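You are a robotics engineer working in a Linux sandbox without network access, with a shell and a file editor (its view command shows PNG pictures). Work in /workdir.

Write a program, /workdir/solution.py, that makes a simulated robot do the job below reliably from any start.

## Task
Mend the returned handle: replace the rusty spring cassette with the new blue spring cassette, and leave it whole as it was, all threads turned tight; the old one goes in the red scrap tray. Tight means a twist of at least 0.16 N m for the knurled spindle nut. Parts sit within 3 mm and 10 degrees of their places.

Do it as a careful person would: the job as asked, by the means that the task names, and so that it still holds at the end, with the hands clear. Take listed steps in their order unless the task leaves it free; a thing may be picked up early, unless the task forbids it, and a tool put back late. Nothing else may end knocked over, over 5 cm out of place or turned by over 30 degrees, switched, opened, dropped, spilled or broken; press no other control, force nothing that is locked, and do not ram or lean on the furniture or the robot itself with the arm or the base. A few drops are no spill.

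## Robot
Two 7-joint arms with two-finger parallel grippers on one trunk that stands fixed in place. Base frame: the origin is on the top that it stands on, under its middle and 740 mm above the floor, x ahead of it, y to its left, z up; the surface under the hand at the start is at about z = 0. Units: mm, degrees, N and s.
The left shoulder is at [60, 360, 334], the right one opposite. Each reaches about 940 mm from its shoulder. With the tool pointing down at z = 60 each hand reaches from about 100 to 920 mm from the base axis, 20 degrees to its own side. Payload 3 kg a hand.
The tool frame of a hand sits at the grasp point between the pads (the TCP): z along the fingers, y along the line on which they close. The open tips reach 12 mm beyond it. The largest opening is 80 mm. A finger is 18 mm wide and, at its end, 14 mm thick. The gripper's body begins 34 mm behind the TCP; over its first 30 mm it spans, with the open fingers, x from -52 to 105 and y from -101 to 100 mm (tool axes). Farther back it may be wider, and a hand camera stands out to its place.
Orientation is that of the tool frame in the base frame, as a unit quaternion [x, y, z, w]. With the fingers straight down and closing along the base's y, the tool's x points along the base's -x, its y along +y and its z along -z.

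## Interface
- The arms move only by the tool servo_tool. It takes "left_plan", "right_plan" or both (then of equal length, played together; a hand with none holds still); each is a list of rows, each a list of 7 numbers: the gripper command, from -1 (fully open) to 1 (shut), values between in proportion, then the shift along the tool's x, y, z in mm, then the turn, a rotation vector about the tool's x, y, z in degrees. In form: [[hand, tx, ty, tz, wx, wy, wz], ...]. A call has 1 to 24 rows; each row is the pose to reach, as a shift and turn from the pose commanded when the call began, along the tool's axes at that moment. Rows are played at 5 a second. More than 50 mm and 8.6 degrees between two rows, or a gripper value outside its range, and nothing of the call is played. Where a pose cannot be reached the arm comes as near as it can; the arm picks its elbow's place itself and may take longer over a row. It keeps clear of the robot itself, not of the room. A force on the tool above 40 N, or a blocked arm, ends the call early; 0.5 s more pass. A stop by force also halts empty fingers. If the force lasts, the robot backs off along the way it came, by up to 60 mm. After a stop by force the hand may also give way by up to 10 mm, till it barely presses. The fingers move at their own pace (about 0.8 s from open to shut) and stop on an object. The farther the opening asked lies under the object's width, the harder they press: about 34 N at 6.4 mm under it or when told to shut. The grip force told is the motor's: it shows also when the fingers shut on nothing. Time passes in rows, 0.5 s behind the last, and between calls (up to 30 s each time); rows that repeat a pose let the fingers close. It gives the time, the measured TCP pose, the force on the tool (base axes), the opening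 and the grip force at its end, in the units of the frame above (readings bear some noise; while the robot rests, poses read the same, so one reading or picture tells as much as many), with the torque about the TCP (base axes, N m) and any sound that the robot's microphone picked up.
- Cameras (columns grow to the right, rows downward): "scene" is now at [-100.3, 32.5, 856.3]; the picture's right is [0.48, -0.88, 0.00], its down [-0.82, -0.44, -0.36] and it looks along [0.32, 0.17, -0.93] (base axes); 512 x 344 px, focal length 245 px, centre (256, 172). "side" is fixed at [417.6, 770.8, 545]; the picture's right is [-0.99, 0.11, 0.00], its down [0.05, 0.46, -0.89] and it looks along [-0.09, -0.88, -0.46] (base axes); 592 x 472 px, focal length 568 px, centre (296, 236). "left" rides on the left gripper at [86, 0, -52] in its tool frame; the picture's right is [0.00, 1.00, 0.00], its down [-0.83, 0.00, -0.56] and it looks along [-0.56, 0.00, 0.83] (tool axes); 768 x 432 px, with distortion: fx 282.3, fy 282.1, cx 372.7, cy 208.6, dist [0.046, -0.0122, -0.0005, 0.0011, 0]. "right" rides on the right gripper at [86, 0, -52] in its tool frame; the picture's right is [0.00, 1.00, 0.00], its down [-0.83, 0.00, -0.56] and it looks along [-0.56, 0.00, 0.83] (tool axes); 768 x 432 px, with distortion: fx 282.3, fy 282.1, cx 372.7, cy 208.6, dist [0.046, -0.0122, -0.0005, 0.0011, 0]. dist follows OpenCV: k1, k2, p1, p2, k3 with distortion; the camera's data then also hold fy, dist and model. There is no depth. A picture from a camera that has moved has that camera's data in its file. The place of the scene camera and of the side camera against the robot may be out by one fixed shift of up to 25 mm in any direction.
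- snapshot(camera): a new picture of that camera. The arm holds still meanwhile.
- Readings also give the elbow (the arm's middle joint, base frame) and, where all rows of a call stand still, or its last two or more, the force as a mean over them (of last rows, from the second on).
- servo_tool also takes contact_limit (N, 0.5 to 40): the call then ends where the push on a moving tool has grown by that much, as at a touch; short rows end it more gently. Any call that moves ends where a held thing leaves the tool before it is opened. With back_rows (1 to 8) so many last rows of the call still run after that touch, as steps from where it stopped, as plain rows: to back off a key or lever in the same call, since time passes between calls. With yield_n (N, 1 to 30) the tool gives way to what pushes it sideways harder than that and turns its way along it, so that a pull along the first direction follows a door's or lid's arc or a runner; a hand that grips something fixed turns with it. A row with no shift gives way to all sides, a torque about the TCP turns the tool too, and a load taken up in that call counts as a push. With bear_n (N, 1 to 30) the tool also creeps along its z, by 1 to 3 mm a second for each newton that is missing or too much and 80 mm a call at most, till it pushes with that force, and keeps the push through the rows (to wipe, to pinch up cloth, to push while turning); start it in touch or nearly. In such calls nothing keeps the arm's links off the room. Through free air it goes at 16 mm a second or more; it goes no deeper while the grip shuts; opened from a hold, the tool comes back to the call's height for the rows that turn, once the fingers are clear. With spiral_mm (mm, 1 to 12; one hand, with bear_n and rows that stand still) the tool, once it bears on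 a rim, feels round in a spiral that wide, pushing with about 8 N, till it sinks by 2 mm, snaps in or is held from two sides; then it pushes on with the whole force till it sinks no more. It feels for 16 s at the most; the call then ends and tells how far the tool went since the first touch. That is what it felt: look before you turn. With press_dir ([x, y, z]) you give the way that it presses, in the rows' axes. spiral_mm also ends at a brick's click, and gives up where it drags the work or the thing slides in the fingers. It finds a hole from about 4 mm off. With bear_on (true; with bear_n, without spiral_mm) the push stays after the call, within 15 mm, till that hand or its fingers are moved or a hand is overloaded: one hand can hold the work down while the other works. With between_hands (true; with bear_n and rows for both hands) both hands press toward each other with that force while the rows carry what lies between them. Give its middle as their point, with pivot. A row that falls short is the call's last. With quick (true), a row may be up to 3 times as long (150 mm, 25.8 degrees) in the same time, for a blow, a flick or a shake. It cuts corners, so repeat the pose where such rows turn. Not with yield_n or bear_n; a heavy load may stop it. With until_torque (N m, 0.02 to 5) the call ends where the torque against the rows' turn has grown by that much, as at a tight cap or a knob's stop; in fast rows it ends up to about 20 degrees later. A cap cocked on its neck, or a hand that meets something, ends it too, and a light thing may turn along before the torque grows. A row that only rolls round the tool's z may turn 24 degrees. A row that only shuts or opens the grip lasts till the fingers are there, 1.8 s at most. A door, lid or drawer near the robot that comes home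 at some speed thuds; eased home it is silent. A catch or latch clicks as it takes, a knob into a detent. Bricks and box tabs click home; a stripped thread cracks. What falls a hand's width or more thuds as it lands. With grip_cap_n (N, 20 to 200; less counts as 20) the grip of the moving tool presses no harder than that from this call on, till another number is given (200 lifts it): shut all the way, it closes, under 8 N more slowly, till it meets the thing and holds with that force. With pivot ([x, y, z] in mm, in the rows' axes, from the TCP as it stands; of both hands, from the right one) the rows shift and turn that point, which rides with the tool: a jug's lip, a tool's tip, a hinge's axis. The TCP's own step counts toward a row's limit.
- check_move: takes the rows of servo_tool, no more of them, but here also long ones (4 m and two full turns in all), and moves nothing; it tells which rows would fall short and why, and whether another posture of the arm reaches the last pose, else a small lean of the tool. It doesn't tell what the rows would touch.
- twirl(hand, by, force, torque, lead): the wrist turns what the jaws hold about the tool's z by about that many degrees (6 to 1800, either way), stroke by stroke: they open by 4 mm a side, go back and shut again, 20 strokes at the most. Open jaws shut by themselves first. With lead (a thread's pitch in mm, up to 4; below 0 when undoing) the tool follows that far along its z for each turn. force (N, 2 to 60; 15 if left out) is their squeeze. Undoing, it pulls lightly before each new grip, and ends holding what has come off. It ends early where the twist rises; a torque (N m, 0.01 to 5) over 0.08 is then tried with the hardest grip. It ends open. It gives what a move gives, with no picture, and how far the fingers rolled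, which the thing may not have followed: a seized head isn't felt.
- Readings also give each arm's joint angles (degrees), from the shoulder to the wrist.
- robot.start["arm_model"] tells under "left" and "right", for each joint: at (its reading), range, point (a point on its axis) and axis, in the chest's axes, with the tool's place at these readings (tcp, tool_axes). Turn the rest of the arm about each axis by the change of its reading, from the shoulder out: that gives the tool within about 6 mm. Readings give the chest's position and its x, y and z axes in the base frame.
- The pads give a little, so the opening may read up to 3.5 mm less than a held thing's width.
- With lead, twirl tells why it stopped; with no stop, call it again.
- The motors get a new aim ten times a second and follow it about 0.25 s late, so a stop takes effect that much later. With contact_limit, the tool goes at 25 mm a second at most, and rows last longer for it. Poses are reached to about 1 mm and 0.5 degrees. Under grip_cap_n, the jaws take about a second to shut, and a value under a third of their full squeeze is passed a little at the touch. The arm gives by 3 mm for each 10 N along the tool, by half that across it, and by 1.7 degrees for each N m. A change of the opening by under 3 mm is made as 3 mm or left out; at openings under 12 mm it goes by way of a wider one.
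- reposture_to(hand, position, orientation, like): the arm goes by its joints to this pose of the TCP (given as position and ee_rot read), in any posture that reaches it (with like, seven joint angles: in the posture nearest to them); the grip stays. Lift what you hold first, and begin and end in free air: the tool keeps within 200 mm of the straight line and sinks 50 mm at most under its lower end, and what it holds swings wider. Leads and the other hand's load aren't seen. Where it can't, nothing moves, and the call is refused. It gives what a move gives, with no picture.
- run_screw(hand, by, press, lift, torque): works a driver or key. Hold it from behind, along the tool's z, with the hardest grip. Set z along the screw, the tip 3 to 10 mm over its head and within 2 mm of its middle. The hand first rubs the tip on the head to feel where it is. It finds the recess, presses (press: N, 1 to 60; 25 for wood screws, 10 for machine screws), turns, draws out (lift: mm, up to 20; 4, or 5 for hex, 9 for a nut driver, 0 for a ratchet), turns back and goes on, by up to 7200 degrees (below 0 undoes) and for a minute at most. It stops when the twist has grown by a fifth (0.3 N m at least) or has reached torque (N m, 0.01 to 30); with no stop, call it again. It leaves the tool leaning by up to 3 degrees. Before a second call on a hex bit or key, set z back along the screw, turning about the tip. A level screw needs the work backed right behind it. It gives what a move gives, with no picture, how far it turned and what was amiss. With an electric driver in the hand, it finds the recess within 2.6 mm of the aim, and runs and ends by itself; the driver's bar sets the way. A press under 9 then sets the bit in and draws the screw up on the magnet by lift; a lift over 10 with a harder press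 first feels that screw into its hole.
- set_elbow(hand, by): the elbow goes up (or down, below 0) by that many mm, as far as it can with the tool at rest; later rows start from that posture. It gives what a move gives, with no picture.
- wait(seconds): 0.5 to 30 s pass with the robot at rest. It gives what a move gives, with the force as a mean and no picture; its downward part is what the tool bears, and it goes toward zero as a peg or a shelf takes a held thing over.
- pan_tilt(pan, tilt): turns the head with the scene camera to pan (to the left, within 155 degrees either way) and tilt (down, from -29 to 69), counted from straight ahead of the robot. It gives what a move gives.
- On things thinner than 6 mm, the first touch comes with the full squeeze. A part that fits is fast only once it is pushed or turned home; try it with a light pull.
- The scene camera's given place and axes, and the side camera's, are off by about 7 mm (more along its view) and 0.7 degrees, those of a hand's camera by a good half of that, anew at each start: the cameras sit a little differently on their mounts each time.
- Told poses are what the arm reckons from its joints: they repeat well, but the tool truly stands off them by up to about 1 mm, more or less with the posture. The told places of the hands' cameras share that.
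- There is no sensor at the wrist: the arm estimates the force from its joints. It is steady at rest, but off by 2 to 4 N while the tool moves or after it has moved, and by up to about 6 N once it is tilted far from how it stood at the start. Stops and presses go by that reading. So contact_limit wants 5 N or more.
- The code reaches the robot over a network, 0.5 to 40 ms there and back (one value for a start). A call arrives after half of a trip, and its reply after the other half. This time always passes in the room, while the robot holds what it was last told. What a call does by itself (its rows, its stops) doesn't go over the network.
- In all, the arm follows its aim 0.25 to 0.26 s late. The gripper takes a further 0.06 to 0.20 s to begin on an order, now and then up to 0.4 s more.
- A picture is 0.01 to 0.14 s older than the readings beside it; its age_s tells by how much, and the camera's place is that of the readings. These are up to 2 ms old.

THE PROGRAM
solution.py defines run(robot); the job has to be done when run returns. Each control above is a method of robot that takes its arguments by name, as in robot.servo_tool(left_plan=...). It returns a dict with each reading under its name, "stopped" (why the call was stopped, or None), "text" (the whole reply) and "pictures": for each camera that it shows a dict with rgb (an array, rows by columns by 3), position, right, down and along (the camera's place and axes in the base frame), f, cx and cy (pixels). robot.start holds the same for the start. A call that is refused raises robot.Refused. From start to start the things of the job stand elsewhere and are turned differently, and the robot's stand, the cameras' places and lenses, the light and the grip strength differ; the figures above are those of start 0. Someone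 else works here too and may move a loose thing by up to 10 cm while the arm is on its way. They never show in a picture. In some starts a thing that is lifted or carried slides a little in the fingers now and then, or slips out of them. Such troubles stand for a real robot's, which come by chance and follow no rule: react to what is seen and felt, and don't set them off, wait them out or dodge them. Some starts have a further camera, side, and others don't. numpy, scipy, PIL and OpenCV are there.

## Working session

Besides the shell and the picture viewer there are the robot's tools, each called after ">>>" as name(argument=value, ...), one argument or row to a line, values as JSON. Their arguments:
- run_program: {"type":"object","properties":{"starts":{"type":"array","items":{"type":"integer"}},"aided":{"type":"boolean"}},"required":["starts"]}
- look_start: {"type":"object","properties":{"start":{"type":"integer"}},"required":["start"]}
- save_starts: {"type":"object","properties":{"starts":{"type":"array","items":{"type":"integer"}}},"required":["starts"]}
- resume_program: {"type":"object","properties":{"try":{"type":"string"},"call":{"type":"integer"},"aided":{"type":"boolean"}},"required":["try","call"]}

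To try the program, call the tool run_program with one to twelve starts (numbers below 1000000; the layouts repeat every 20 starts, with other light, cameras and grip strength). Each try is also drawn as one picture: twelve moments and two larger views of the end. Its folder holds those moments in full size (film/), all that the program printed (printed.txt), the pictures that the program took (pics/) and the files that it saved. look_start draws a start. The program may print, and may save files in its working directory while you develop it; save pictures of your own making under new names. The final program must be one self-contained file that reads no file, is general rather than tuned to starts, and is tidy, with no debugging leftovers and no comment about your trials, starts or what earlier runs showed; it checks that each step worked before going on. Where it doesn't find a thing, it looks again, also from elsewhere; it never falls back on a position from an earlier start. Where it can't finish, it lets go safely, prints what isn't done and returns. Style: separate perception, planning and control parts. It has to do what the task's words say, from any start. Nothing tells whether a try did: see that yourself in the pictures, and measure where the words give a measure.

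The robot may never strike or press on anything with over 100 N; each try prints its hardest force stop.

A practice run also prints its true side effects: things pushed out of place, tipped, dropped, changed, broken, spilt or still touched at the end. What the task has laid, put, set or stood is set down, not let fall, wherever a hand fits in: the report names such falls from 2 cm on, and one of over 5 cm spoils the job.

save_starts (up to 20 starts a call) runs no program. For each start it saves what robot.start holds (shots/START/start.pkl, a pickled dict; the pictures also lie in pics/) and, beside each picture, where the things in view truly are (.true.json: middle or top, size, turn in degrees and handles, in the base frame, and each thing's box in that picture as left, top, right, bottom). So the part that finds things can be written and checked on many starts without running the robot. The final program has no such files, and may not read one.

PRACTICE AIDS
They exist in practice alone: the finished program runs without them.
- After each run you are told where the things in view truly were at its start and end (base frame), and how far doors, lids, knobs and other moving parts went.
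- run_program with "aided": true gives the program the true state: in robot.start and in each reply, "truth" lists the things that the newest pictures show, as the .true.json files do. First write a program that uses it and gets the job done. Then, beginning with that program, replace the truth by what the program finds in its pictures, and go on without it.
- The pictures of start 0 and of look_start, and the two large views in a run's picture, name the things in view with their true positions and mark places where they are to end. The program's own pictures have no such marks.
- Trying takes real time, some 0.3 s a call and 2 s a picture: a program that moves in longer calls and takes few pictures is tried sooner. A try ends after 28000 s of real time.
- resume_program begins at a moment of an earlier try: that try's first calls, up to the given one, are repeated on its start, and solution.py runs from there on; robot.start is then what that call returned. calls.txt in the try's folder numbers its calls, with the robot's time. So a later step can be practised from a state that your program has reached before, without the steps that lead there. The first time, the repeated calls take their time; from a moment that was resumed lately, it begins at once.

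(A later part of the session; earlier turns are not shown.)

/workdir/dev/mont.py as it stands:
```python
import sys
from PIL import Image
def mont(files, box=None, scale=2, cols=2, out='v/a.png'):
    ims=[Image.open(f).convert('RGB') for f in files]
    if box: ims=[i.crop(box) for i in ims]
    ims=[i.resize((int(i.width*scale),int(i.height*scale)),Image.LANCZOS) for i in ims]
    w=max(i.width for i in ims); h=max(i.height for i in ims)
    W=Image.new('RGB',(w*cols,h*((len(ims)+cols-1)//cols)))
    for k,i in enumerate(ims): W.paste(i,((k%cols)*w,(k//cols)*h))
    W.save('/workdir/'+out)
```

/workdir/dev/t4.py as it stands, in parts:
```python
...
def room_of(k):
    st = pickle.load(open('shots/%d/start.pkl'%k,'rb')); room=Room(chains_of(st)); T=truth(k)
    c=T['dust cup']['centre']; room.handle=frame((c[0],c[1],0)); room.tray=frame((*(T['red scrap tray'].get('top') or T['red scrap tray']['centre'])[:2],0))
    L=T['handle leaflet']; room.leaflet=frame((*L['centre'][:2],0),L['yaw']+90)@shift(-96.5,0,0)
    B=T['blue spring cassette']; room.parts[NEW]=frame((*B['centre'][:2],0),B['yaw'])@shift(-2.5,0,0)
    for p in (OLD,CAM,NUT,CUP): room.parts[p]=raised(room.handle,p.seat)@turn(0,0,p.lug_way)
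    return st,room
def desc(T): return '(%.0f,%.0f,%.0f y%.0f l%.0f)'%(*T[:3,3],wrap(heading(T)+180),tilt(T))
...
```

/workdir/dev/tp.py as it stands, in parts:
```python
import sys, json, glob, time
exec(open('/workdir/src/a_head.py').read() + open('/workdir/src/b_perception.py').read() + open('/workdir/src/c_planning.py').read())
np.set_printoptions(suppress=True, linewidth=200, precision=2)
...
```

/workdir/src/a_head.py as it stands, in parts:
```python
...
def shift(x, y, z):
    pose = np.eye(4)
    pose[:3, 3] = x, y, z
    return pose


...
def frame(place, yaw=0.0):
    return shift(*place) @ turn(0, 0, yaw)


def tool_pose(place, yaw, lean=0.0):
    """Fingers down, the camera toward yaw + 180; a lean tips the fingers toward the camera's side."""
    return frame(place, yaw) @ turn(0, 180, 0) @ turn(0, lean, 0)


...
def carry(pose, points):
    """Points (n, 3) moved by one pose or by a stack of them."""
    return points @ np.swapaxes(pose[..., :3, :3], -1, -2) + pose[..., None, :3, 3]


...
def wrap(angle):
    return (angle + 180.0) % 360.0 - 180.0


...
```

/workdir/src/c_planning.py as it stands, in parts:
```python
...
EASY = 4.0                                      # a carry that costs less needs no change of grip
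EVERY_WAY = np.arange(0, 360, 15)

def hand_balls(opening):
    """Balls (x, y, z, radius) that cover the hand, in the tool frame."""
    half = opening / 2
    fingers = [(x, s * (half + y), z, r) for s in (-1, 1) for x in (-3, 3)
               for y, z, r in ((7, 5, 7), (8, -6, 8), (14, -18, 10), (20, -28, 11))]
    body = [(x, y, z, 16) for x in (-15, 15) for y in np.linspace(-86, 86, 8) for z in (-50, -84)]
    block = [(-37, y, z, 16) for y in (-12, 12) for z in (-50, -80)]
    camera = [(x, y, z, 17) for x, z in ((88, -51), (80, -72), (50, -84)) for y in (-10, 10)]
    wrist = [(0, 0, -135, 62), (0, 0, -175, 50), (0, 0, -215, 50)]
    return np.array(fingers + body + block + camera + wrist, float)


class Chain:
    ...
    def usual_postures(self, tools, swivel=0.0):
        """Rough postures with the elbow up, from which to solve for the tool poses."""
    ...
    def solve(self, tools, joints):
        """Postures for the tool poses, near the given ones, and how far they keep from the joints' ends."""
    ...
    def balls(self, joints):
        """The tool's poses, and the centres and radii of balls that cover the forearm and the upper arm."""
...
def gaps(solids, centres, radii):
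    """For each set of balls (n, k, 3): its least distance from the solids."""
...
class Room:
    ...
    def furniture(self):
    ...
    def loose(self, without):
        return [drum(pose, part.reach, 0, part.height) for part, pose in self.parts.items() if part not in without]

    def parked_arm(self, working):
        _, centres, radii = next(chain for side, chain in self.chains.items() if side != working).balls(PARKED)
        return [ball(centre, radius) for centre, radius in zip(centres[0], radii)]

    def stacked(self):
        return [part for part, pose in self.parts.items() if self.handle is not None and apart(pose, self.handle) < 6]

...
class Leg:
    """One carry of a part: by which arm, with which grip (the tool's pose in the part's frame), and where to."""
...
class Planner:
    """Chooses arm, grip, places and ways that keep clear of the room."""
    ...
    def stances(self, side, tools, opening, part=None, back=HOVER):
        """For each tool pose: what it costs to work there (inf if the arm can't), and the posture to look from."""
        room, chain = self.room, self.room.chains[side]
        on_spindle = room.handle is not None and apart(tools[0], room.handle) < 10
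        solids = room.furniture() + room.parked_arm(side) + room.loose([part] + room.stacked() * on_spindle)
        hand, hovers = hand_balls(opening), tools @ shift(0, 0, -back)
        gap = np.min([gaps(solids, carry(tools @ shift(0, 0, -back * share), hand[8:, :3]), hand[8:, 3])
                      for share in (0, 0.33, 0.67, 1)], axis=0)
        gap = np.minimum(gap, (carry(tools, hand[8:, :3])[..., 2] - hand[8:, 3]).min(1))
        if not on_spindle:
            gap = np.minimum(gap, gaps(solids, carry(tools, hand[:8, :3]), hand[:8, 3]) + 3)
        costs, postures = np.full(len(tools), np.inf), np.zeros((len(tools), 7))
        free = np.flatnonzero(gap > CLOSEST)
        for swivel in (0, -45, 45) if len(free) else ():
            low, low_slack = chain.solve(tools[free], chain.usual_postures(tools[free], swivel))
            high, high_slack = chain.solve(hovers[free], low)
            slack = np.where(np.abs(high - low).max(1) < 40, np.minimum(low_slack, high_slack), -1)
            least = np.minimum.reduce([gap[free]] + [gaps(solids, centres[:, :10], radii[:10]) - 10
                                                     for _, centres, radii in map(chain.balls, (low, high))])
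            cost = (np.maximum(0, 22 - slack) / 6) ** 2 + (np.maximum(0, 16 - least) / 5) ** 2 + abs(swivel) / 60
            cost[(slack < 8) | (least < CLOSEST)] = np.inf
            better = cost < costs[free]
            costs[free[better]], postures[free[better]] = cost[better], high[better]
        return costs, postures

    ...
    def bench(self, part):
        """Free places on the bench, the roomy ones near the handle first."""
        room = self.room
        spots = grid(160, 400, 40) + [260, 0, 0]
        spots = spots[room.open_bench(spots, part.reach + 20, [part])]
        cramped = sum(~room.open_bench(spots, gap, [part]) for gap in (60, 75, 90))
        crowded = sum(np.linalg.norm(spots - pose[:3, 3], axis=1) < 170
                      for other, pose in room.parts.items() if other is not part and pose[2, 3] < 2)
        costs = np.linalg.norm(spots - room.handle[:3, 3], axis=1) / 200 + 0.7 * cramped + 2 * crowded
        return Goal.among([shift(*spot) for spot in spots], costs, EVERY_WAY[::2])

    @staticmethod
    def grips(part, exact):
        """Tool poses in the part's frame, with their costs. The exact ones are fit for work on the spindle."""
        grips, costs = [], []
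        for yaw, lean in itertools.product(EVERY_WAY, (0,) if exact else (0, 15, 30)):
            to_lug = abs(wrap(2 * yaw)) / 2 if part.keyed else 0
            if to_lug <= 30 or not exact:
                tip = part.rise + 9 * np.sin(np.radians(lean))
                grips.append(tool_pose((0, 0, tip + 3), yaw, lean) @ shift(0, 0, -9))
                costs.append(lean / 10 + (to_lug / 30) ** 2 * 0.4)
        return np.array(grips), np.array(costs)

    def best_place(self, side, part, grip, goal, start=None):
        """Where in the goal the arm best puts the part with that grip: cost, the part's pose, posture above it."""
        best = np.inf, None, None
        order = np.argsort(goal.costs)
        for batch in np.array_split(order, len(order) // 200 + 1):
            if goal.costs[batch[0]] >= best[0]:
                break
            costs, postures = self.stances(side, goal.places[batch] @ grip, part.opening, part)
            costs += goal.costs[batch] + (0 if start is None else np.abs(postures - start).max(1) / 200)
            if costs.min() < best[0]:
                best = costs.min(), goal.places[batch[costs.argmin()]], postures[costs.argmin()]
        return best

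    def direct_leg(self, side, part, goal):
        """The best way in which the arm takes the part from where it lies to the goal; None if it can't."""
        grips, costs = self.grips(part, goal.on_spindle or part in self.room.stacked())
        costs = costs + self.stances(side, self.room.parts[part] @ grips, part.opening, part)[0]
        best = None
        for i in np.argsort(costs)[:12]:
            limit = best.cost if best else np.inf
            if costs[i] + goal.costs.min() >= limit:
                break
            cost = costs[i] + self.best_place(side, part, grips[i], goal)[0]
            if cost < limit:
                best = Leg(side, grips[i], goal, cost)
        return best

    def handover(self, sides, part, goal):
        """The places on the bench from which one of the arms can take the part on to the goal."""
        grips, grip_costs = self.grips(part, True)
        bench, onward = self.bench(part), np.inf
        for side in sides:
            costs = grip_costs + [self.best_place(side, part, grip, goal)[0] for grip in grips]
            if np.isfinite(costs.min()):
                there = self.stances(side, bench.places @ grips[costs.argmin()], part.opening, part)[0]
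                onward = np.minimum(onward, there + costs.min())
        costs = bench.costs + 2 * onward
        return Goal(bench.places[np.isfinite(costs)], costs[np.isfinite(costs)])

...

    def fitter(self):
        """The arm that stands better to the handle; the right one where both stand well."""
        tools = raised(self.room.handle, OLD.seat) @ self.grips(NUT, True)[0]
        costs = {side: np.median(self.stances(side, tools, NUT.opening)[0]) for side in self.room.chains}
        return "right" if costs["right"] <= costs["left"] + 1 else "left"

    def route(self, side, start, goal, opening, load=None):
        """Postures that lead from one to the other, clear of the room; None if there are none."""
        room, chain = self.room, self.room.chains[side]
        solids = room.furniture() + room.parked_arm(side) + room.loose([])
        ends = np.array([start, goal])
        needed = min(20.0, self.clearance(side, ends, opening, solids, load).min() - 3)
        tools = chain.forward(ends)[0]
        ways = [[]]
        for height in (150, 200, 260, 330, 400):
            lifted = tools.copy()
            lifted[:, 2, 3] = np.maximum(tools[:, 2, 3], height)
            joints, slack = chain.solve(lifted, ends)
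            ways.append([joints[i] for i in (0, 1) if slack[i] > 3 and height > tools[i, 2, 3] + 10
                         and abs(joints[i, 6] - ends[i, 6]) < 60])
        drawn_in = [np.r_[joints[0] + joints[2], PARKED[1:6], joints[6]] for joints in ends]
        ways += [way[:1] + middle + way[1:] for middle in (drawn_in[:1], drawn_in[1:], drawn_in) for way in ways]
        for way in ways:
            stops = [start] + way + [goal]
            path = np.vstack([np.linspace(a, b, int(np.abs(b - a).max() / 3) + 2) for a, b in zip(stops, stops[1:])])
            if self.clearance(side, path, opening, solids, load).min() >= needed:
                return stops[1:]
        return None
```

```bash
cd /workdir; python3 - <<'E'
p='/workdir/src/c_planning.py'; s=open(p).read()
old=s[s.index("        hand, hovers = hand_balls(opening), tools"):s.index("        costs, postures = np.full(len(tools), np.inf)")]
new='''        (fingers, body), hovers = np.split(hand_balls(opening), [FINGER_BALLS]), tools @ shift(0, 0, -back)
        gap = np.min([gaps(solids, carry(tools @ shift(0, 0, -back * share), body[:, :3]), body[:, 3])
                      for share in (0, 0.33, 0.67, 1)], axis=0)
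        gap = np.minimum(gap, (carry(tools, body[:, :3])[..., 2] - body[:, 3]).min(1))
        low = tools[:, 2, 3] < PLATE_TOP
        gap[low] = np.minimum(gap[low], gaps(solids, carry(tools[low], fingers[:, :3]), fingers[:, 3]))
'''
s=s.replace(old,new)
s=s.replace('''EVERY_WAY = np''','''FINGER_BALLS = 16
EVERY_WAY = np''')
s=s.replace('''    """Balls (x, y, z, radius) that cover the hand, in the tool frame."""''','''    """Balls (x, y, z, radius) that cover the hand, in the tool frame; those of the fingers come first."""''')
old=s[s.index("    @staticmethod\n    def grips"):s.index("    def best_place")]
new='''    @staticmethod
    def grips(part, leans=(0,), lug_free=False):
        """Tool poses in the part's frame, with their costs. In the handle the fingers must keep off the lug."""
        grips, costs = [], []
        for yaw, lean in itertools.product(EVERY_WAY, leans):
            off_square = abs(wrap(2 * yaw)) / 2 if part.keyed else 0
            if off_square <= 30 or lug_free:
                tip = part.rise + 9 * np.sin(np.radians(lean))
                grips.append(tool_pose((0, 0, tip + 3), yaw, lean) @ shift(0, 0, -9))
                costs.append(lean / 10 + (off_square / 30) ** 2 * 0.4)
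        return np.array(grips), np.array(costs)

'''
s=s.replace(old,new)
s=s.replace('''        grips, costs = self.grips(part, goal.on_spindle or part in self.room.stacked())
''','''        stacked = part in self.room.stacked()
        upright = goal.on_spindle or (stacked and part is not OLD)
        grips, costs = self.grips(part, (0,) if upright else (0, 15, 30), not (goal.on_spindle or stacked))
''')
s=s.replace("self.grips(part, True)","self.grips(part)").replace("self.grips(NUT, True)","self.grips(NUT)")
s=s.replace("for i in np.argsort(costs)[:12]:","for i in np.argsort(costs)[:24]:")
open(p,'w').write(s)
E
python3 dev/t4.py 0 1 2 3 4 5 6 7 8 9
```

```text
== 0 left [200. -70.   0.   0.] leaf [387.63 -54.05   0.     3.  ] new [  21.08 -158.61    0.     40.  ]
   dust  left  2.1 (200,-70,108 y0 l0) -> (300,-320,28 y-60 l0) [ 72.  -2.  -0. 146.   0.  36.  72.] [ 48.  51.  30.  82. -29.  54.  25.] hops 1 4.9s
   rusty left  5.1 (200,-72,98 y-90 l15) -> (302,120,18 y0 l15) [ 75.   9.  -1. 131.  -5.  54. -13.] [ 37.   4.   3. 156.  18.  33.  25.] hops 1 10.3s
   rusty right 0.0 (300,120,16 y0 l0) -> (190,210,20 y0 l0) [ 63.  22.  -0. 130.  -0.  28.  63.] [ 77.  27.  -0. 120.  -0.  33.  77.] hops 1 2.6s
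   NONE blue spring cassette
   dust  left  0.8 (300,-320,28 y-60 l0) -> (200,-70,108 y0 l0) [ 48.  51.  30.  82. -29.  54.  25.] [ 72.  -2.  -0. 146.   0.  36.  72.] hops 1 0.1s
== 1 right [300. -20.   0.   0.] leaf [443.97  20.24   0.    10.  ] new [ 356.36 -273.11    0.    -49.  ]
   dust  right 1.3 (300,-20,108 y-165 l0) -> (140,160,28 y-165 l0) [  55.   -7.   -0.  153.    0.   35. -140.] [  81.   19.   -0.  132.    0.   29. -114.] hops 1 5.1s
   stop  right 2.8 (300,-20,107 y90 l0) -> (300,-82,94 y90 l0) [ 55.  -7.  -0. 153.   0.  35. -35.] [ 49. -13.  -0. 162.  -0.  31. -41.] hops 1 0.2s
   rusty right 0.0 (300,-20,96 y90 l0) -> (290,260,20 y150 l0) [ 55.  -6.  -0. 153.   0.  33. -35.] [ 70.  37.  -0. 101.   0.  41. -80.] hops 1 0.4s
   blue  right 7.7 (358,-274,18 y-34 l15) -> (418,321,18 y165 l15) [  9.  -0.   3. 162.  21.  30.  26.] [ 71.  56.  -6.  70. -12.  53. -91.] hops 3 4.3s
   blue  right 0.0 (420,320,16 y-30 l0) -> (300,-20,96 y90 l0) [62. 58. -0. 64.  0. 58. 92.] [ 55.  -6.  -0. 153.   0.  33. -35.] hops 1 0.1s
   stop  right 2.8 (300,-82,94 y90 l0) -> (300,-20,107 y90 l0) [ 49. -13.  -0. 162.  -0.  31. -41.] [ 55.  -7.  -0. 153.   0.  35. -35.] hops 1 0.1s
   dust  right 0.1 (140,160,28 y0 l0) -> (300,-20,108 y-30 l0) [ 81.  19.  -0. 132.   0.  29.  81.] [ 55.  -7.  -0. 153.   0.  35.  85.] hops 1 0.8s
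== 2 right [250. -20.   0.   0.] leaf [344.97 -86.24   0.   -10.  ] new [ 181.93 -260.6     0.    -34.  ]
   dust  right 3.2 (250,-20,108 y-30 l0) -> (380,240,28 y30 l0) [ 61. -12.  -0. 157.  -0.  34.  91.] [62. 39. -0. 96.  0. 44. 32.] hops 1 4.4s
   spind right 1.1 (250,-20,116 y-30 l0) -> (250,40,94 y-15 l0) [ 61. -13.  -0. 157.  -0.  36.  91.] [ 65.  -1.  -0. 148.  -0.  33.  80.] hops 1 0.1s
   stop  right 23.5 (250,-20,107 y90 l0) -> (340,160,14 y90 l0) [ 61. -12.  -0. 157.  -0.  34. -29.] [ 62.  29.  -0. 118.   0.  33. -28.] hops 1 1.7s
   stop  right 8.9 (339,162,16 y105 l15) -> (249,-80,96 y105 l15) [ 68.  35.  -3. 104. -10.  53. -33.] [ 63. -11.  -1. 157. -15.  46. -32.] hops 1 2.4s
   rusty right 1.0 (250,-20,96 y90 l0) -> (240,260,20 y150 l0) [ 61. -10.  -0. 158.  -0.  32. -29.] [ 74.  35.  -0. 105.   0.  40. -76.] hops 1 0.4s
   blue  left  14.4 (186,-262,19 y-19 l30) -> (341,364,19 y75 l30) [65. 48.  6. 82. 20. 70. 41.] [-22.   1.   5. 162.  40.  41.  22.] hops None 2.4s
   blue  right 1.0 (340,360,16 y-120 l0) -> (250,-20,96 y90 l0) [  69.   59.   -0.   62.    0.   59. -171.] [ 61. -10.  -0. 158.  -0.  32. -29.] hops 1 0.2s
   stop  right 9.8 (251,-80,96 y75 l15) -> (142,159,16 y-15 l15) [ 59.  -8.  -1. 153.  -6.  49. -12.] [ 66.  21.  11. 132.  23.  29.  70.] hops 2 4.8s
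   stop  right 1.1 (140,160,14 y0 l0) -> (250,-20,107 y90 l0) [ 81.  21.  -0. 132.   0.  27.  81.] [ 61. -12.  -0. 157.  -0.  34. -29.] hops 1 0.1s
   spind right 1.1 (250,40,94 y60 l0) -> (250,-20,116 y45 l0) [ 65.  -1.  -0. 148.  -0.  33.   5.] [ 61. -13.  -0. 157.  -0.  36.  16.] hops 1 0.9s
   dust  right 1.1 (380,240,28 y15 l0) -> (250,-20,108 y-30 l0) [62. 39. -0. 96.  0. 44. 47.] [ 61. -12.  -0. 157.  -0.  34.  91.] hops 1 0.3s
== 3 left [300. -70.   0.   0.] leaf [ 390.63 -118.95    0.     -3.  ] new [ 184.43  -85.4     0.   -166.  ]
   dust  left  2.8 (300,-70,108 y-150 l0) -> (420,160,28 y-30 l0) [ 61.   4.   0. 138.  -0.  38. -89.] [ 29.   5.   0. 154.  -0.  21.  -1.] hops 3 11.5s
   rusty left  4.6 (300,-74,99 y-90 l30) -> (308,210,23 y0 l30) [ 68.  25.  -2. 108. -11.  75. -18.] [ 21.   8.   2. 151.  14.  51.  11.] hops 2 15.5s
   blue  left  2.5 (184,-85,16 y14 l0) -> (140,-160,16 y-60 l0) [ 74.  13.   0. 144.  -0.  22.  88.] [ 81.  21.   0. 132.  -0.  27.  21.] hops 1 1.7s
   blue  left  0.0 (140,-160,16 y120 l0) -> (300,-70,96 y-90 l0) [  81.   21.    0.  132.   -0.   27. -159.] [ 61.   6.   0. 139.  -0.  36. -29.] hops 1 0.1s
   dust  left  0.1 (420,160,28 y-30 l0) -> (300,-70,108 y-90 l0) [ 29.   5.   0. 154.  -0.  21.  -1.] [ 61.   4.   0. 138.  -0.  38. -29.] hops 2 0.1s
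== 4 right [300. -20.   0.   0.] leaf [440.51 -35.32   0.    -1.  ] new [ 353.36 -225.81    0.    161.  ]
   dust  right 1.3 (300,-20,108 y150 l0) -> (140,160,28 y150 l0) [ 55.  -7.  -0. 153.  -0.  35. -95.] [ 81.  19.  -0. 132.   0.  29. -69.] hops 1 5.2s
   stop  right 2.8 (300,-20,107 y90 l0) -> (300,-82,94 y90 l0) [ 55.  -7.  -0. 153.  -0.  35. -35.] [ 49. -13.  -0. 162.  -0.  31. -41.] hops 1 0.2s
   rusty right 0.0 (300,-20,96 y90 l0) -> (290,260,20 y150 l0) [ 55.  -6.  -0. 153.  -0.  33. -35.] [ 70.  37.  -0. 101.   0.  41. -80.] hops 1 0.4s
   blue  right 9.6 (355,-227,18 y-34 l15) -> (422,239,18 y-15 l15) [ 15.   1.   4. 161.  25.  30.  31.] [51. 48.  5. 82. 12. 56. 62.] hops 3 3.2s
   blue  right 0.0 (420,240,16 y0 l0) -> (300,-20,96 y90 l0) [59. 44. -0. 90.  0. 46. 59.] [ 55.  -6.  -0. 153.  -0.  33. -35.] hops 1 0.1s
   stop  right 2.8 (300,-82,94 y90 l0) -> (300,-20,107 y90 l0) [ 49. -13.  -0. 162.  -0.  31. -41.] [ 55.  -7.  -0. 153.  -0.  35. -35.] hops 1 0.1s
   dust  right 0.1 (140,160,28 y-180 l0) -> (300,-20,108 y150 l0) [ 81.  19.  -0. 132.   0.  29. -99.] [ 55.  -7.  -0. 153.  -0.  35. -95.] hops 1 0.8s
== 5 right [250.  80.   0.   0.] leaf [363.5 124.    0.    0. ] new [ 194.4  -249.31    0.   -164.  ]
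   dust  right 1.6 (250,80,108 y0 l0) -> (100,160,28 y60 l0) [ 67.   2.   0. 141.   0.  37.  67.] [ 50.  22.  33. 132. -24.  31.  42.] hops 1 4.9s
   rusty right 2.3 (250,82,98 y90 l15) -> (242,360,22 y0 l15) [ 70.  12.  -1. 126.  -6.  56. -17.] [ 49.  62.  35.  66. -19.  64.  79.] hops None 3.0s
   blue  left  15.0 (197,-249,18 y1 l15) -> (342,-159,18 y15 l15) [ 68.  35.   6. 105.  16.  45.  62.] [ 51.  31.   6. 113.  17.  42.  58.] hops 1 1.7s
   blue  right 5.3 (340,-160,16 y30 l0) -> (250,80,96 y90 l0) [ 36.   0.   0. 166.   0.  14.   6.] [ 67.   4.   0. 141.   0.  35. -23.] hops 2 1.8s
   dust  right 0.8 (100,160,28 y60 l0) -> (250,80,108 y0 l0) [ 50.  22.  33. 132. -24.  31.  42.] [ 67.   2.   0. 141.   0.  37.  67.] hops 1 0.1s
== 6 right [300. -20.   0.   0.] leaf [407.69  -7.1    0.     9.  ] new [ 213.47   20.02    0.   -126.  ]
   dust  right 2.1 (300,-20,108 y15 l0) -> (100,160,28 y45 l0) [ 55.  -7.  -0. 153.  -0.  35.  40.] [ 50.  22.  33. 132. -24.  31.  57.] hops 1 10.8s
   stop  right 2.8 (300,-20,107 y90 l0) -> (300,-82,94 y90 l0) [ 55.  -7.  -0. 153.  -0.  35. -35.] [ 49. -13.  -0. 162.  -0.  31. -41.] hops 1 0.2s
   rusty right 0.0 (300,-20,96 y90 l0) -> (290,260,20 y150 l0) [ 55.  -6.  -0. 153.  -0.  33. -35.] [ 70.  37.   0. 101.  -0.  41. -80.] hops 1 0.4s
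   blue  right 22.7 (209,22,19 y159 l30) -> (419,-356,19 y105 l30) [ 95.  13. -14. 146. -46.  38. -37.] [ 31.   5. -18. 158. -63.  32. -33.] hops 3 1.7s
   blue  right 3.4 (420,-360,16 y0 l0) -> (300,-20,96 y90 l0) [  0.   2.  -0. 163.  -0.  15.   0.] [ 55.  -6.  -0. 153.  -0.  33. -35.] hops 1 0.1s
   stop  right 2.8 (300,-82,94 y90 l0) -> (300,-20,107 y90 l0) [ 49. -13.  -0. 162.  -0.  31. -41.] [ 55.  -7.  -0. 153.  -0.  35. -35.] hops 1 0.1s
   dust  right 0.8 (100,160,28 y60 l0) -> (300,-20,108 y15 l0) [ 50.  22.  33. 132. -24.  31.  42.] [ 55.  -7.  -0. 153.  -0.  35.  40.] hops 1 0.5s
== 7 right [300. -20.   0.   0.] leaf [423.74   7.73   0.    -4.  ] new [ 294.25 -273.83    0.   -120.  ]
   dust  right 1.3 (300,-20,108 y-30 l0) -> (140,160,28 y0 l0) [ 55.  -7.  -0. 153.  -0.  35.  85.] [ 81.  19.  -0. 132.  -0.  29.  81.] hops 1 4.5s
   stop  right 2.8 (300,-20,107 y90 l0) -> (300,-82,94 y90 l0) [ 55.  -7.  -0. 153.  -0.  35. -35.] [ 49. -13.   0. 162.  -0.  31. -41.] hops 1 0.2s
   rusty right 0.0 (300,-20,96 y90 l0) -> (290,260,20 y150 l0) [ 55.  -6.   0. 153.  -0.  33. -35.] [ 70.  37.  -0. 101.  -0.  41. -80.] hops 1 0.4s
   blue  left  7.1 (294,-274,16 y30 l0) -> (420,320,16 y-30 l0) [ 70.  40.  -0.  97.   0.  43. 100.] [  6.   2.  -0. 163.  -0.  15. -24.] hops 3 5.1s
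   blue  right 0.0 (420,320,16 y0 l0) -> (300,-20,96 y90 l0) [62. 58. -0. 64.  0. 58. 62.] [ 55.  -6.   0. 153.  -0.  33. -35.] hops 1 0.1s
   stop  right 2.8 (300,-82,94 y90 l0) -> (300,-20,107 y90 l0) [ 49. -13.   0. 162.  -0.  31. -41.] [ 55.  -7.  -0. 153.  -0.  35. -35.] hops 1 0.1s
   dust  right 0.0 (140,160,28 y75 l0) -> (300,-20,108 y30 l0) [ 81.  19.  -0. 132.  -0.  29.   6.] [ 55.  -7.   0. 153.  -0.  35.  25.] hops 1 0.8s
== 8 left [250. -70.   0.   0.] leaf [ 464.51 -153.68    0.      1.  ] new [ 359.55 -179.52    0.     12.  ]
   dust  left  1.5 (250,-70,108 y0 l0) -> (100,-160,28 y-60 l0) [ 66.   1.   0. 143.   0.  37.  66.] [ 50.  22.  33. 132. -24.  31.  42.] hops 1 5.1s
   rusty left  2.3 (250,-70,96 y-90 l0) -> (380,120,16 y0 l0) [ 66.   2.  -0. 143.   0.  35. -24.] [ 37.   6.   0. 156.  -0.  18.  37.] hops 1 10.8s
   rusty right 0.0 (380,120,16 y0 l0) -> (240,210,20 y30 l0) [ 56.  27.   0. 121.   0.  32.  56.] [ 72.  29.   0. 117.   0.  34.  42.] hops 1 4.2s
   blue  left  4.7 (360,-180,15 y177 l0) -> (340,-320,16 y165 l0) [  61.   32.   -0.  112.    0.   36. -122.] [  68.   50.   -0.   78.    0.   51. -127.] hops 1 2.6s
   blue  left  0.0 (340,-320,16 y0 l0) -> (250,-70,96 y-90 l0) [68. 50. -0. 78.  0. 51. 68.] [ 66.   2.  -0. 143.   0.  35. -24.] hops 1 0.1s
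   dust  left  0.8 (100,-160,28 y-60 l0) -> (250,-70,108 y0 l0) [ 50.  22.  33. 132. -24.  31.  42.] [ 66.   1.   0. 143.   0.  37.  66.] hops 1 0.1s
== 9 right [300. -20.   0.   0.] leaf [473.27 -78.59   0.   -11.  ] new [ 161.52 -212.45    0.     79.  ]
   dust  right 1.3 (300,-20,108 y105 l0) -> (140,160,28 y105 l0) [ 55.  -7.  -0. 153.  -0.  35. -50.] [ 81.  19.  -0. 132.   0.  29. -24.] hops 1 5.3s
   stop  right 2.8 (300,-20,107 y90 l0) -> (300,-82,94 y90 l0) [ 55.  -7.  -0. 153.  -0.  35. -35.] [ 49. -13.  -0. 162.  -0.  31. -41.] hops 1 0.2s
   rusty right 0.0 (300,-20,96 y90 l0) -> (290,260,20 y150 l0) [ 55.  -6.  -0. 153.  -0.  33. -35.] [ 70.  37.   0. 101.  -0.  41. -80.] hops 1 0.4s
   blue  left  5.4 (161,-210,18 y94 l15) -> (418,198,18 y-135 l15) [  77.   23.    3.  135.    4.    7. -190.] [ 49.   6. -23. 157. -45.  17. -66.] hops 3 1.9s
   blue  right 0.0 (420,200,16 y30 l0) -> (300,-20,96 y90 l0) [ 57.  38.  -0. 100.   0.  42.  27.] [ 55.  -6.  -0. 153.  -0.  33. -35.] hops 1 0.1s
   stop  right 2.8 (300,-82,94 y90 l0) -> (300,-20,107 y90 l0) [ 49. -13.  -0. 162.  -0.  31. -41.] [ 55.  -7.  -0. 153.  -0.  35. -35.] hops 1 0.1s
   dust  right 0.0 (140,160,28 y15 l0) -> (300,-20,108 y15 l0) [ 81.  19.  -0. 132.   0.  29.  66.] [ 55.  -7.  -0. 153.  -0.  35.  40.] hops 1 0.8s
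```

```bash
cd /workdir; python3 - <<'E'
p='/workdir/src/c_planning.py'; s=open(p).read()
s=s.replace("cost = (np.maximum(0, 22 - slack) / 6) ** 2","cost = (np.maximum(0, 18 - slack) / 5) ** 2")
old=s[s.index("    def direct_leg"):s.index("    def handover")]
new='''    def direct_leg(self, side, part, goal):
        """The best way in which the arm takes the part from where it lies to the goal; None if it can't."""
        stacked = part in self.room.stacked()
        upright = goal.on_spindle or (stacked and part is not OLD)
        best = None
        for lean in (0,) if upright else LEANS:
            grips, costs = self.grips(part, lean, lug_free=not (goal.on_spindle or stacked))
            costs = costs + self.stances(side, self.room.parts[part] @ grips, part.opening, part)[0]
            for i in np.argsort(costs)[:len(costs) if len(goal.places) == 1 else 1]:
                limit = best.cost if best else np.inf
                if costs[i] + goal.costs.min() < limit:
                    cost = costs[i] + self.best_place(side, part, grips[i], goal)[0]
                    best = Leg(side, grips[i], goal, cost) if cost < limit else best
        return best

'''
s=s.replace(old,new)
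old=s[s.index("    @staticmethod\n    def grips"):s.index("    def best_place")]
new='''    @staticmethod
    def grips(part, lean=0, lug_free=False):
        """Tool poses in the part's frame, with their costs. In the handle the fingers must keep off the lug."""
        off_square = np.abs(wrap(2 * EVERY_WAY)) / 2 * part.keyed
        usable = (off_square <= 30) | lug_free
        tips = part.rise + 9 * np.sin(np.radians(lean))
        grips = [tool_pose((0, 0, tips + 3), yaw, lean) @ shift(0, 0, -9) for yaw in EVERY_WAY[usable]]
        return np.array(grips), abs(lean) / 10 + 0.4 * np.minimum(off_square[usable] / 30, 2) ** 2

'''
s=s.replace(old,new)
s=s.replace("EVERY_WAY = np.arange","LEANS = (0, 15, 25, 35)\nEVERY_WAY = np.arange")
s=s.replace('''        costs = np.linalg.norm(spots - room.handle[:3, 3], axis=1) / 200 + 0.7 * cramped + 2 * crowded''',
'''        detour = sum(np.linalg.norm(spots - pose[:3, 3], axis=1) for pose in (room.handle, room.parts.get(part, room.handle)))
        costs = detour / 300 + 0.5 * cramped + 2 * crowded''')
old=s[s.index("    def fitter"):s.index("    def route")]
new='''    def fitter(self):
        """The arm that stands better to the whole length of the handle."""
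        tools = np.vstack([self.room.handle @ shift(0, y, 120) @ self.grips(NUT)[0] for y in (-90, 0, 90)])
        return min(self.room.chains, key=lambda side: np.minimum(self.stances(side, tools, 50)[0], 5).mean())

'''
s=s.replace(old,new)
open(p,'w').write(s)
E
cat > dev/t5.py <<'E'
__name__='x'
exec(open('/workdir/dev/t4.py').read())
st,room=room_of(int(sys.argv[1])); P=Planner(room)
for side in ('right','left'):
  ch=room.chains[side]
  solids=room.furniture()+room.parked_arm(side)+room.loose([NEW])
  for lean in (0,15,25,35,45):
    grips,_=P.grips(NEW,lean,True); tools=room.parts[NEW]@grips
    h=hand_balls(57)
    gap=np.min([gaps(solids,carry(tools@shift(0,0,-b),h[16:,:3]),h[16:,3]) for b in (0,25,50,75)],0)
    for sw in (0,-45,45,-90,90):
        q,s=ch.solve(tools,ch.usual_postures(tools,sw)); q2,s2=ch.solve(tools@shift(0,0,-75),q)
        ga=np.minimum(*[gaps(solids,ch.balls(x)[1][:,:10],ch.balls(x)[2][:10]) for x in (q,q2)])
        sc=np.minimum(np.minimum(s,s2),np.minimum(gap,ga)); i=sc.argmax()
        if sc[i]>0: print(side,lean,sw,desc(tools[i]),'slack',s[i].round(),s2[i].round(),'hand',gap[i].round(),'arm',ga[i].round(),q[i].round(),q2[i].round())
E
python3 dev/t5.py 0; echo; python3 dev/t5.py 15
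```

```text
right 35 0 (16,-158,19 y175 l35) slack 6.0 4.0 hand 4.0 arm 22.0 [124.  13.  -9. 168. -60.  33.  -0.] [126.  -3.  -0. 170. -38.  45. -14.]
right 35 45 (16,-158,19 y175 l35) slack 7.0 3.0 hand 4.0 arm 2.0 [ 68.  18.  41. 167. -73.  46.   7.] [ 69.  -6.  60. 171. -30.  41. -20.]
right 35 90 (16,-158,19 y175 l35) slack 3.0 5.0 hand 4.0 arm 36.0 [-10. -19. 132. 171. -39.  22. -15.] [  2.   5. 123. 169. -43.  47. -10.]
right 45 0 (15,-158,19 y175 l45) slack 10.0 11.0 hand 4.0 arm 21.0 [131.  17.  -9. 164. -51.  42.  -1.] [134.   6.  -1. 163. -36.  54. -10.]
right 45 90 (15,-158,19 y175 l45) slack 7.0 10.0 hand 4.0 arm 51.0 [ -2. -25. 135. 167. -25.  31. -19.] [  9. -10. 127. 164. -27.  50. -17.]
left 15 45 (21,-161,18 y-95 l15) slack 56.0 58.0 hand 15.0 arm 8.0 [ 63.  40.  30. 118. -28.  46.  18.] [ 61.  33.  35. 116. -23.  54.  15.]
left 15 90 (21,-161,18 y-95 l15) slack 56.0 59.0 hand 15.0 arm 15.0 [ 57.  43.  37. 117. -35.  48.  23.] [ 54.  37.  42. 115. -29.  56.  19.]
left 25 0 (25,-158,18 y10 l25) slack 44.0 40.0 hand 8.0 arm 13.0 [ 71.  33.  20. 130.  43.  21.  57.] [ 69.  21.  18. 134.  40.  30.  60.]
left 25 45 (25,-158,18 y10 l25) slack 30.0 33.0 hand 8.0 arm 4.0 [ 45.  42.  40. 133.  -2.  14.  89.] [ 32.  32.  50. 136.   2.  23.  86.]
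left 25 90 (25,-158,18 y10 l25) slack 17.0 20.0 hand 8.0 arm 8.0 [ 38.  46.  44. 132. -20.  16. 102.] [ 25.  39.  56. 136. -16.  24.  99.]
left 35 0 (26,-158,19 y10 l35) slack 46.0 43.0 hand 2.0 arm 38.0 [ 65.  35.  23. 128.  54.  28.  44.] [ 62.  24.  20. 131.  50.  36.  47.]
left 35 -45 (26,-158,19 y10 l35) slack 48.0 44.0 hand 2.0 arm 12.0 [ 99.  33. -11. 126.  73.  43.  34.] [ 97.  24. -16. 130.  64.  47.  39.]
left 35 45 (26,-158,19 y10 l35) slack 42.0 39.0 hand 2.0 arm 15.0 [ 37.  47.  46. 132.  11.  16.  73.] [ 26.  38.  53. 135.  13.  25.  72.]

left 25 90 (34,-114,18 y-105 l25) slack 54.0 59.0 hand 1.0 arm 7.0 [ 55.  42.  39. 120. -36.  59.  15.] [ 54.  37.  43. 115. -31.  67.  11.]
left 35 0 (38,-114,19 y-45 l35) slack 54.0 60.0 hand 9.0 arm 26.0 [ 80.  35.   6. 120.  23.  55.  23.] [ 78.  31.   4. 114.  20.  65.  24.]
left 35 45 (38,-114,19 y-45 l35) slack 54.0 59.0 hand 9.0 arm 44.0 [ 46.  44.  38. 120.  -6.  52.  43.] [ 43.  40.  41. 115.  -4.  63.  41.]
left 35 90 (38,-114,19 y-45 l35) slack 49.0 53.0 hand 9.0 arm 51.0 [ 38.  50.  46. 120. -17.  54.  50.] [ 35.  46.  50. 114. -14.  64.  48.]
left 45 0 (40,-114,19 y-30 l45) slack 56.0 61.0 hand 13.0 arm 33.0 [ 73.  38.   9. 118.  33.  60.  26.] [ 70.  34.   7. 113.  29.  70.  27.]
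left 45 -45 (40,-114,19 y-30 l45) slack 58.0 61.0 hand 13.0 arm 0.0 [103.  40. -22. 116.  51.  71.  14.] [100.  38. -25. 111.  45.  79.  17.]
left 45 45 (40,-114,19 y-30 l45) slack 52.0 56.0 hand 13.0 arm 45.0 [ 41.  47.  40. 120.   5.  53.  45.] [ 37.  43.  41. 114.   5.  64.  44.]
left 45 90 (40,-114,19 y-30 l45) slack 44.0 48.0 hand 13.0 arm 34.0 [ 31.  55.  49. 120.  -9.  54.  54.] [ 27.  51.  52. 114.  -7.  64.  53.]
```

```bash
cd /workdir; (python3 dev/t4.py 0 1 2 3 4 5 6 7 8 9 > /tmp/a.txt &  python3 dev/t4.py 10 11 12 13 14 15 16 17 18 19 > /tmp/b.txt; wait); cat /tmp/a.txt /tmp/b.txt | sed -E 's/\[[-0-9. ]*\] \[[-0-9. ]*\] hops/hops/' | grep -v "dust.*108 y[-0-9]* l0) hops"
```

```text
== 0 left [200. -70.   0.   0.] leaf [387.63 -54.05   0.     3.  ] new [  21.08 -158.61    0.     40.  ]
   dust  left  2.6 (200,-70,108 y0 l0) -> (300,-280,28 y-30 l0) hops 1 0.6s
   rusty left  4.5 (200,-72,98 y-90 l15) -> (302,120,18 y0 l15) hops 1 5.7s
   rusty right 0.0 (300,120,16 y0 l0) -> (190,210,20 y0 l0) hops 1 1.0s
   NONE blue spring cassette
== 1 left [300. -20.   0.   0.] leaf [443.97  20.24   0.    10.  ] new [ 356.36 -273.11    0.    -49.  ]
   dust  left  1.5 (300,-20,108 y0 l0) -> (140,-160,28 y-30 l0) hops 1 0.6s
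   rusty left  4.5 (300,-24,98 y-90 l25) -> (308,260,22 y0 l25) hops 1 7.2s
   blue  left  0.0 (356,-273,16 y-49 l0) -> (300,-20,96 y-90 l0) hops 1 0.1s
== 2 left [250. -20.   0.   0.] leaf [344.97 -86.24   0.   -10.  ] new [ 181.93 -260.6     0.    -34.  ]
   dust  left  3.4 (250,-20,108 y0 l0) -> (140,-80,28 y0 l0) hops 1 1.1s
   rusty left  5.0 (250,-20,96 y-90 l0) -> (380,200,16 y-30 l0) hops 1 6.4s
   rusty right 0.0 (380,200,16 y-30 l0) -> (240,260,20 y0 l0) hops 1 1.3s
   blue  left  6.4 (186,-261,18 y-4 l25) -> (223,-242,18 y-30 l25) hops 1 1.8s
   blue  left  0.4 (220,-240,16 y-60 l0) -> (250,-20,96 y-90 l0) hops 1 0.1s
== 3 left [300. -70.   0.   0.] leaf [ 390.63 -118.95    0.     -3.  ] new [ 184.43  -85.4     0.   -166.  ]
   dust  left  2.8 (300,-70,108 y0 l0) -> (420,160,28 y-30 l0) hops 1 1.2s
   rusty left  3.6 (300,-74,98 y-90 l25) -> (308,210,22 y0 l25) hops 1 1.1s
   blue  left  2.5 (184,-85,16 y14 l0) -> (140,-160,16 y-60 l0) hops 1 1.9s
   blue  left  0.0 (140,-160,16 y120 l0) -> (300,-70,96 y-90 l0) hops 1 0.1s
== 4 left [300. -20.   0.   0.] leaf [440.51 -35.32   0.    -1.  ] new [ 353.36 -225.81    0.    161.  ]
   dust  left  1.5 (300,-20,108 y0 l0) -> (140,-160,28 y0 l0) hops 1 0.6s
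   rusty left  3.5 (300,-20,96 y-90 l0) -> (420,240,16 y-30 l0) hops 1 6.9s
   rusty right 0.0 (420,240,16 y-30 l0) -> (290,260,20 y-30 l0) hops 1 1.5s
   blue  left  0.1 (353,-226,16 y146 l0) -> (300,-20,96 y-105 l0) hops 1 0.1s
== 5 right [250.  80.   0.   0.] leaf [363.5 124.    0.    0. ] new [ 194.4  -249.31    0.   -164.  ]
   dust  right 1.9 (250,80,108 y0 l0) -> (100,160,28 y60 l0) hops 1 0.4s
   rusty right 2.3 (250,82,98 y90 l15) -> (242,360,22 y0 l15) hops None 1.1s
   blue  left  11.8 (197,-249,18 y1 l15) -> (342,-159,18 y15 l15) hops 1 1.7s
   blue  right 3.9 (340,-160,16 y30 l0) -> (250,80,96 y90 l0) hops 2 0.1s
== 6 left [300. -20.   0.   0.] leaf [407.69  -7.1    0.     9.  ] new [ 213.47   20.02    0.   -126.  ]
   dust  left  1.5 (300,-20,108 y0 l0) -> (140,-160,28 y-30 l0) hops 1 0.6s
   rusty left  4.5 (300,-24,98 y-90 l25) -> (308,260,22 y0 l25) hops 2 6.5s
   blue  left  12.8 (210,21,18 y159 l25) -> (336,-279,18 y165 l25) hops 2 2.0s
   blue  left  0.0 (340,-280,15 y-120 l0) -> (300,-20,96 y-90 l0) hops 1 0.1s
== 7 left [300. -20.   0.   0.] leaf [423.74   7.73   0.    -4.  ] new [ 294.25 -273.83    0.   -120.  ]
   dust  left  1.5 (300,-20,108 y0 l0) -> (140,-160,28 y0 l0) hops 1 0.5s
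   rusty left  4.5 (300,-24,98 y-90 l25) -> (308,260,22 y0 l25) hops 1 6.4s
   blue  left  0.0 (294,-274,16 y-120 l0) -> (300,-20,96 y-90 l0) hops 1 0.1s
== 8 left [250. -70.   0.   0.] leaf [ 464.51 -153.68    0.      1.  ] new [ 359.55 -179.52    0.     12.  ]
   dust  left  2.0 (250,-70,108 y0 l0) -> (100,-160,28 y-60 l0) hops 1 0.5s
   rusty left  2.1 (250,-70,96 y-90 l0) -> (380,120,16 y0 l0) hops 1 6.0s
   rusty right 0.0 (380,120,16 y0 l0) -> (240,210,20 y30 l0) hops 1 1.5s
   blue  left  4.7 (360,-180,15 y177 l0) -> (340,-320,16 y-165 l0) hops 1 1.9s
   blue  left  0.0 (340,-320,16 y30 l0) -> (250,-70,96 y-90 l0) hops 1 0.1s
== 9 left [300. -20.   0.   0.] leaf [473.27 -78.59   0.   -11.  ] new [ 161.52 -212.45    0.     79.  ]
   dust  left  2.1 (300,-20,108 y0 l0) -> (340,-320,28 y30 l0) hops 1 0.8s
   rusty left  2.5 (300,-20,96 y-90 l0) -> (420,160,16 y0 l0) hops 1 6.4s
   rusty right 0.0 (420,160,16 y0 l0) -> (290,260,20 y0 l0) hops 1 1.5s
   blue  left  2.5 (161,-210,18 y94 l15) -> (142,-161,18 y-15 l15) hops 3 2.5s
   blue  left  0.0 (140,-160,16 y-30 l0) -> (300,-20,96 y-90 l0) hops 1 0.1s
== 10 left [200. -20.   0.   0.] leaf [414.5 -78.    0.    0. ] new [ 333.78 -249.49    0.     85.  ]
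   dust  left  4.1 (200,-20,108 y0 l0) -> (340,120,28 y-30 l0) hops 1 16.6s
   spind left  3.3 (200,-20,116 y0 l0) -> (200,40,94 y0 l0) hops 1 0.2s
   rusty left  23.4 (200,-22,98 y-90 l15) -> (302,199,18 y-30 l15) hops 2 5.6s
   rusty right 2.5 (298,201,18 y150 l15) -> (206,260,22 y0 l15) hops 1 1.0s
   blue  left  2.7 (334,-249,15 y25 l0) -> (300,-280,16 y-30 l0) hops 1 1.9s
   blue  left  0.0 (300,-280,16 y30 l0) -> (200,-20,96 y-90 l0) hops 1 0.1s
   spind left  3.3 (200,40,94 y-90 l0) -> (200,-20,116 y-90 l0) hops 1 0.2s
== 11 left [300. -20.   0.   0.] leaf [459.27  43.41   0.   -11.  ] new [ 362.98 -227.28    0.     66.  ]
   dust  left  1.5 (300,-20,108 y0 l0) -> (140,-160,28 y-30 l0) hops 1 0.6s
   rusty left  2.8 (300,-20,96 y-90 l0) -> (420,200,16 y-30 l0) hops 1 6.4s
   rusty right 0.0 (420,200,16 y-30 l0) -> (290,260,20 y-30 l0) hops 1 1.3s
   blue  left  1.4 (363,-227,16 y96 l0) -> (300,-20,96 y-60 l0) hops 2 0.1s
== 12 left [300. -20.   0.   0.] leaf [480.97 -17.76   0.    10.  ] new [398.12  28.68   0.   148.  ]
   dust  left  1.5 (300,-20,108 y0 l0) -> (140,-160,28 y-30 l0) hops 1 0.5s
   rusty left  2.6 (300,-20,96 y-90 l0) -> (420,-200,16 y0 l0) hops 1 6.4s
   rusty right 0.0 (420,-200,16 y0 l0) -> (290,260,20 y30 l0) hops 1 1.5s
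   blue  left  11.5 (401,30,18 y28 l25) -> (303,-278,18 y30 l25) hops 1 2.1s
   blue  left  0.0 (300,-280,16 y150 l0) -> (300,-20,96 y-90 l0) hops 1 0.1s
== 13 left [ 300. -120.    0.    0.] leaf [ 486.03 -141.91    0.     -6.  ] new [ 130.51 -134.83    0.     -4.  ]
   dust  left  2.2 (300,-120,108 y0 l0) -> (340,-360,28 y-60 l0) hops 1 1.0s
   rusty left  2.6 (300,-122,98 y-90 l15) -> (292,159,22 y-30 l15) hops 1 1.1s
   blue  left  0.8 (131,-135,16 y-4 l0) -> (300,-120,96 y-90 l0) hops 2 0.1s
== 14 right [250.  30.   0.   0.] leaf [456.63 -41.95   0.    -3.  ] new [ 252.07 -179.6     0.   -146.  ]
   dust  right 2.0 (250,30,108 y0 l0) -> (380,200,28 y0 l0) hops 1 0.4s
   rusty right 1.8 (250,32,98 y90 l15) -> (242,310,22 y0 l15) hops 1 0.7s
   blue  left  9.4 (251,-181,18 y-131 l15) -> (378,-202,18 y-135 l15) hops 1 2.4s
   blue  right 2.2 (380,-200,16 y30 l0) -> (250,30,96 y90 l0) hops 1 0.1s
== 15 right [250.  30.   0.   0.] leaf [362.27 -14.59   0.   -11.  ] new [  34.59 -110.35    0.    -15.  ]
   dust  right 2.1 (250,30,108 y0 l0) -> (100,160,28 y120 l0) hops 2 0.6s
   rusty right 1.8 (250,32,98 y90 l15) -> (242,310,22 y0 l15) hops 1 0.6s
   NONE blue spring cassette
== 16 right [300.  80.   0.   0.] leaf [398.44  84.57   0.     8.  ] new [ 348.86 -199.35    0.    110.  ]
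   dust  right 1.2 (300,80,108 y0 l0) -> (140,160,28 y30 l0) hops 1 0.6s
   rusty right 1.4 (300,80,96 y90 l0) -> (304,360,20 y-180 l0) hops 3 0.5s
   blue  right 4.8 (349,-197,18 y80 l15) -> (419,-238,18 y120 l15) hops 1 2.6s
   blue  right 0.5 (420,-240,16 y-30 l0) -> (300,80,96 y90 l0) hops 1 0.1s
== 17 left [250. -20.   0.   0.] leaf [402.5 -11.    0.    0. ] new [114.91  25.5    0.    88.  ]
   dust  left  1.8 (250,-20,108 y0 l0) -> (300,-280,28 y-60 l0) hops 1 0.4s
   rusty left  7.3 (250,-25,99 y-90 l35) -> (259,260,23 y0 l35) hops 2 6.0s
   NONE blue spring cassette
== 18 left [ 250. -170.    0.    0.] leaf [ 435.03 -173.91    0.     -6.  ] new [ 359.9  -119.67    0.   -111.  ]
   dust  left  2.4 (250,-170,108 y0 l0) -> (380,80,28 y0 l0) hops 1 0.5s
   rusty left  2.5 (250,-172,98 y-90 l15) -> (242,109,22 y-30 l15) hops 1 0.9s
   blue  left  13.3 (360,-120,16 y-171 l0) -> (100,-160,16 y-120 l0) hops 3 1.6s
   blue  left  0.8 (100,-160,16 y-60 l0) -> (250,-170,96 y-90 l0) hops 2 0.1s
== 19 right [300.  30.   0.   0.] leaf [406.97 -26.29   0.   -13.  ] new [ 183.25 -149.17    0.    120.  ]
   dust  right 1.4 (300,30,108 y0 l0) -> (140,160,28 y0 l0) hops 1 0.6s
   rusty right 0.7 (300,30,96 y90 l0) -> (290,310,20 y150 l0) hops 1 0.5s
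   blue  left  4.3 (183,-149,16 y-90 l0) -> (420,240,16 y-30 l0) hops 3 2.0s
   blue  right 0.0 (420,240,16 y0 l0) -> (300,30,96 y90 l0) hops 1 0.1s
```

```bash
cd /workdir; python3 - <<'E'
import sys; sys.path.insert(0,'dev')
from mont import mont
mont(['runs/006_start1/pics/101_side.png','runs/006_start1/pics/103_side.png','runs/003_start1/pics/037_side.png','runs/004_start1/pics/031_side.png'],(90,0,400,260),2.6,2,'v/a.png')
mont(['runs/012_start1/pics/006_right.png','runs/012_start1/pics/009_right.png','runs/012_start1/pics/011_right.png','shots/17/pics/000_scene.png'],None,1.1,2,'v/b.png')
E
```

```text
(no output)
```

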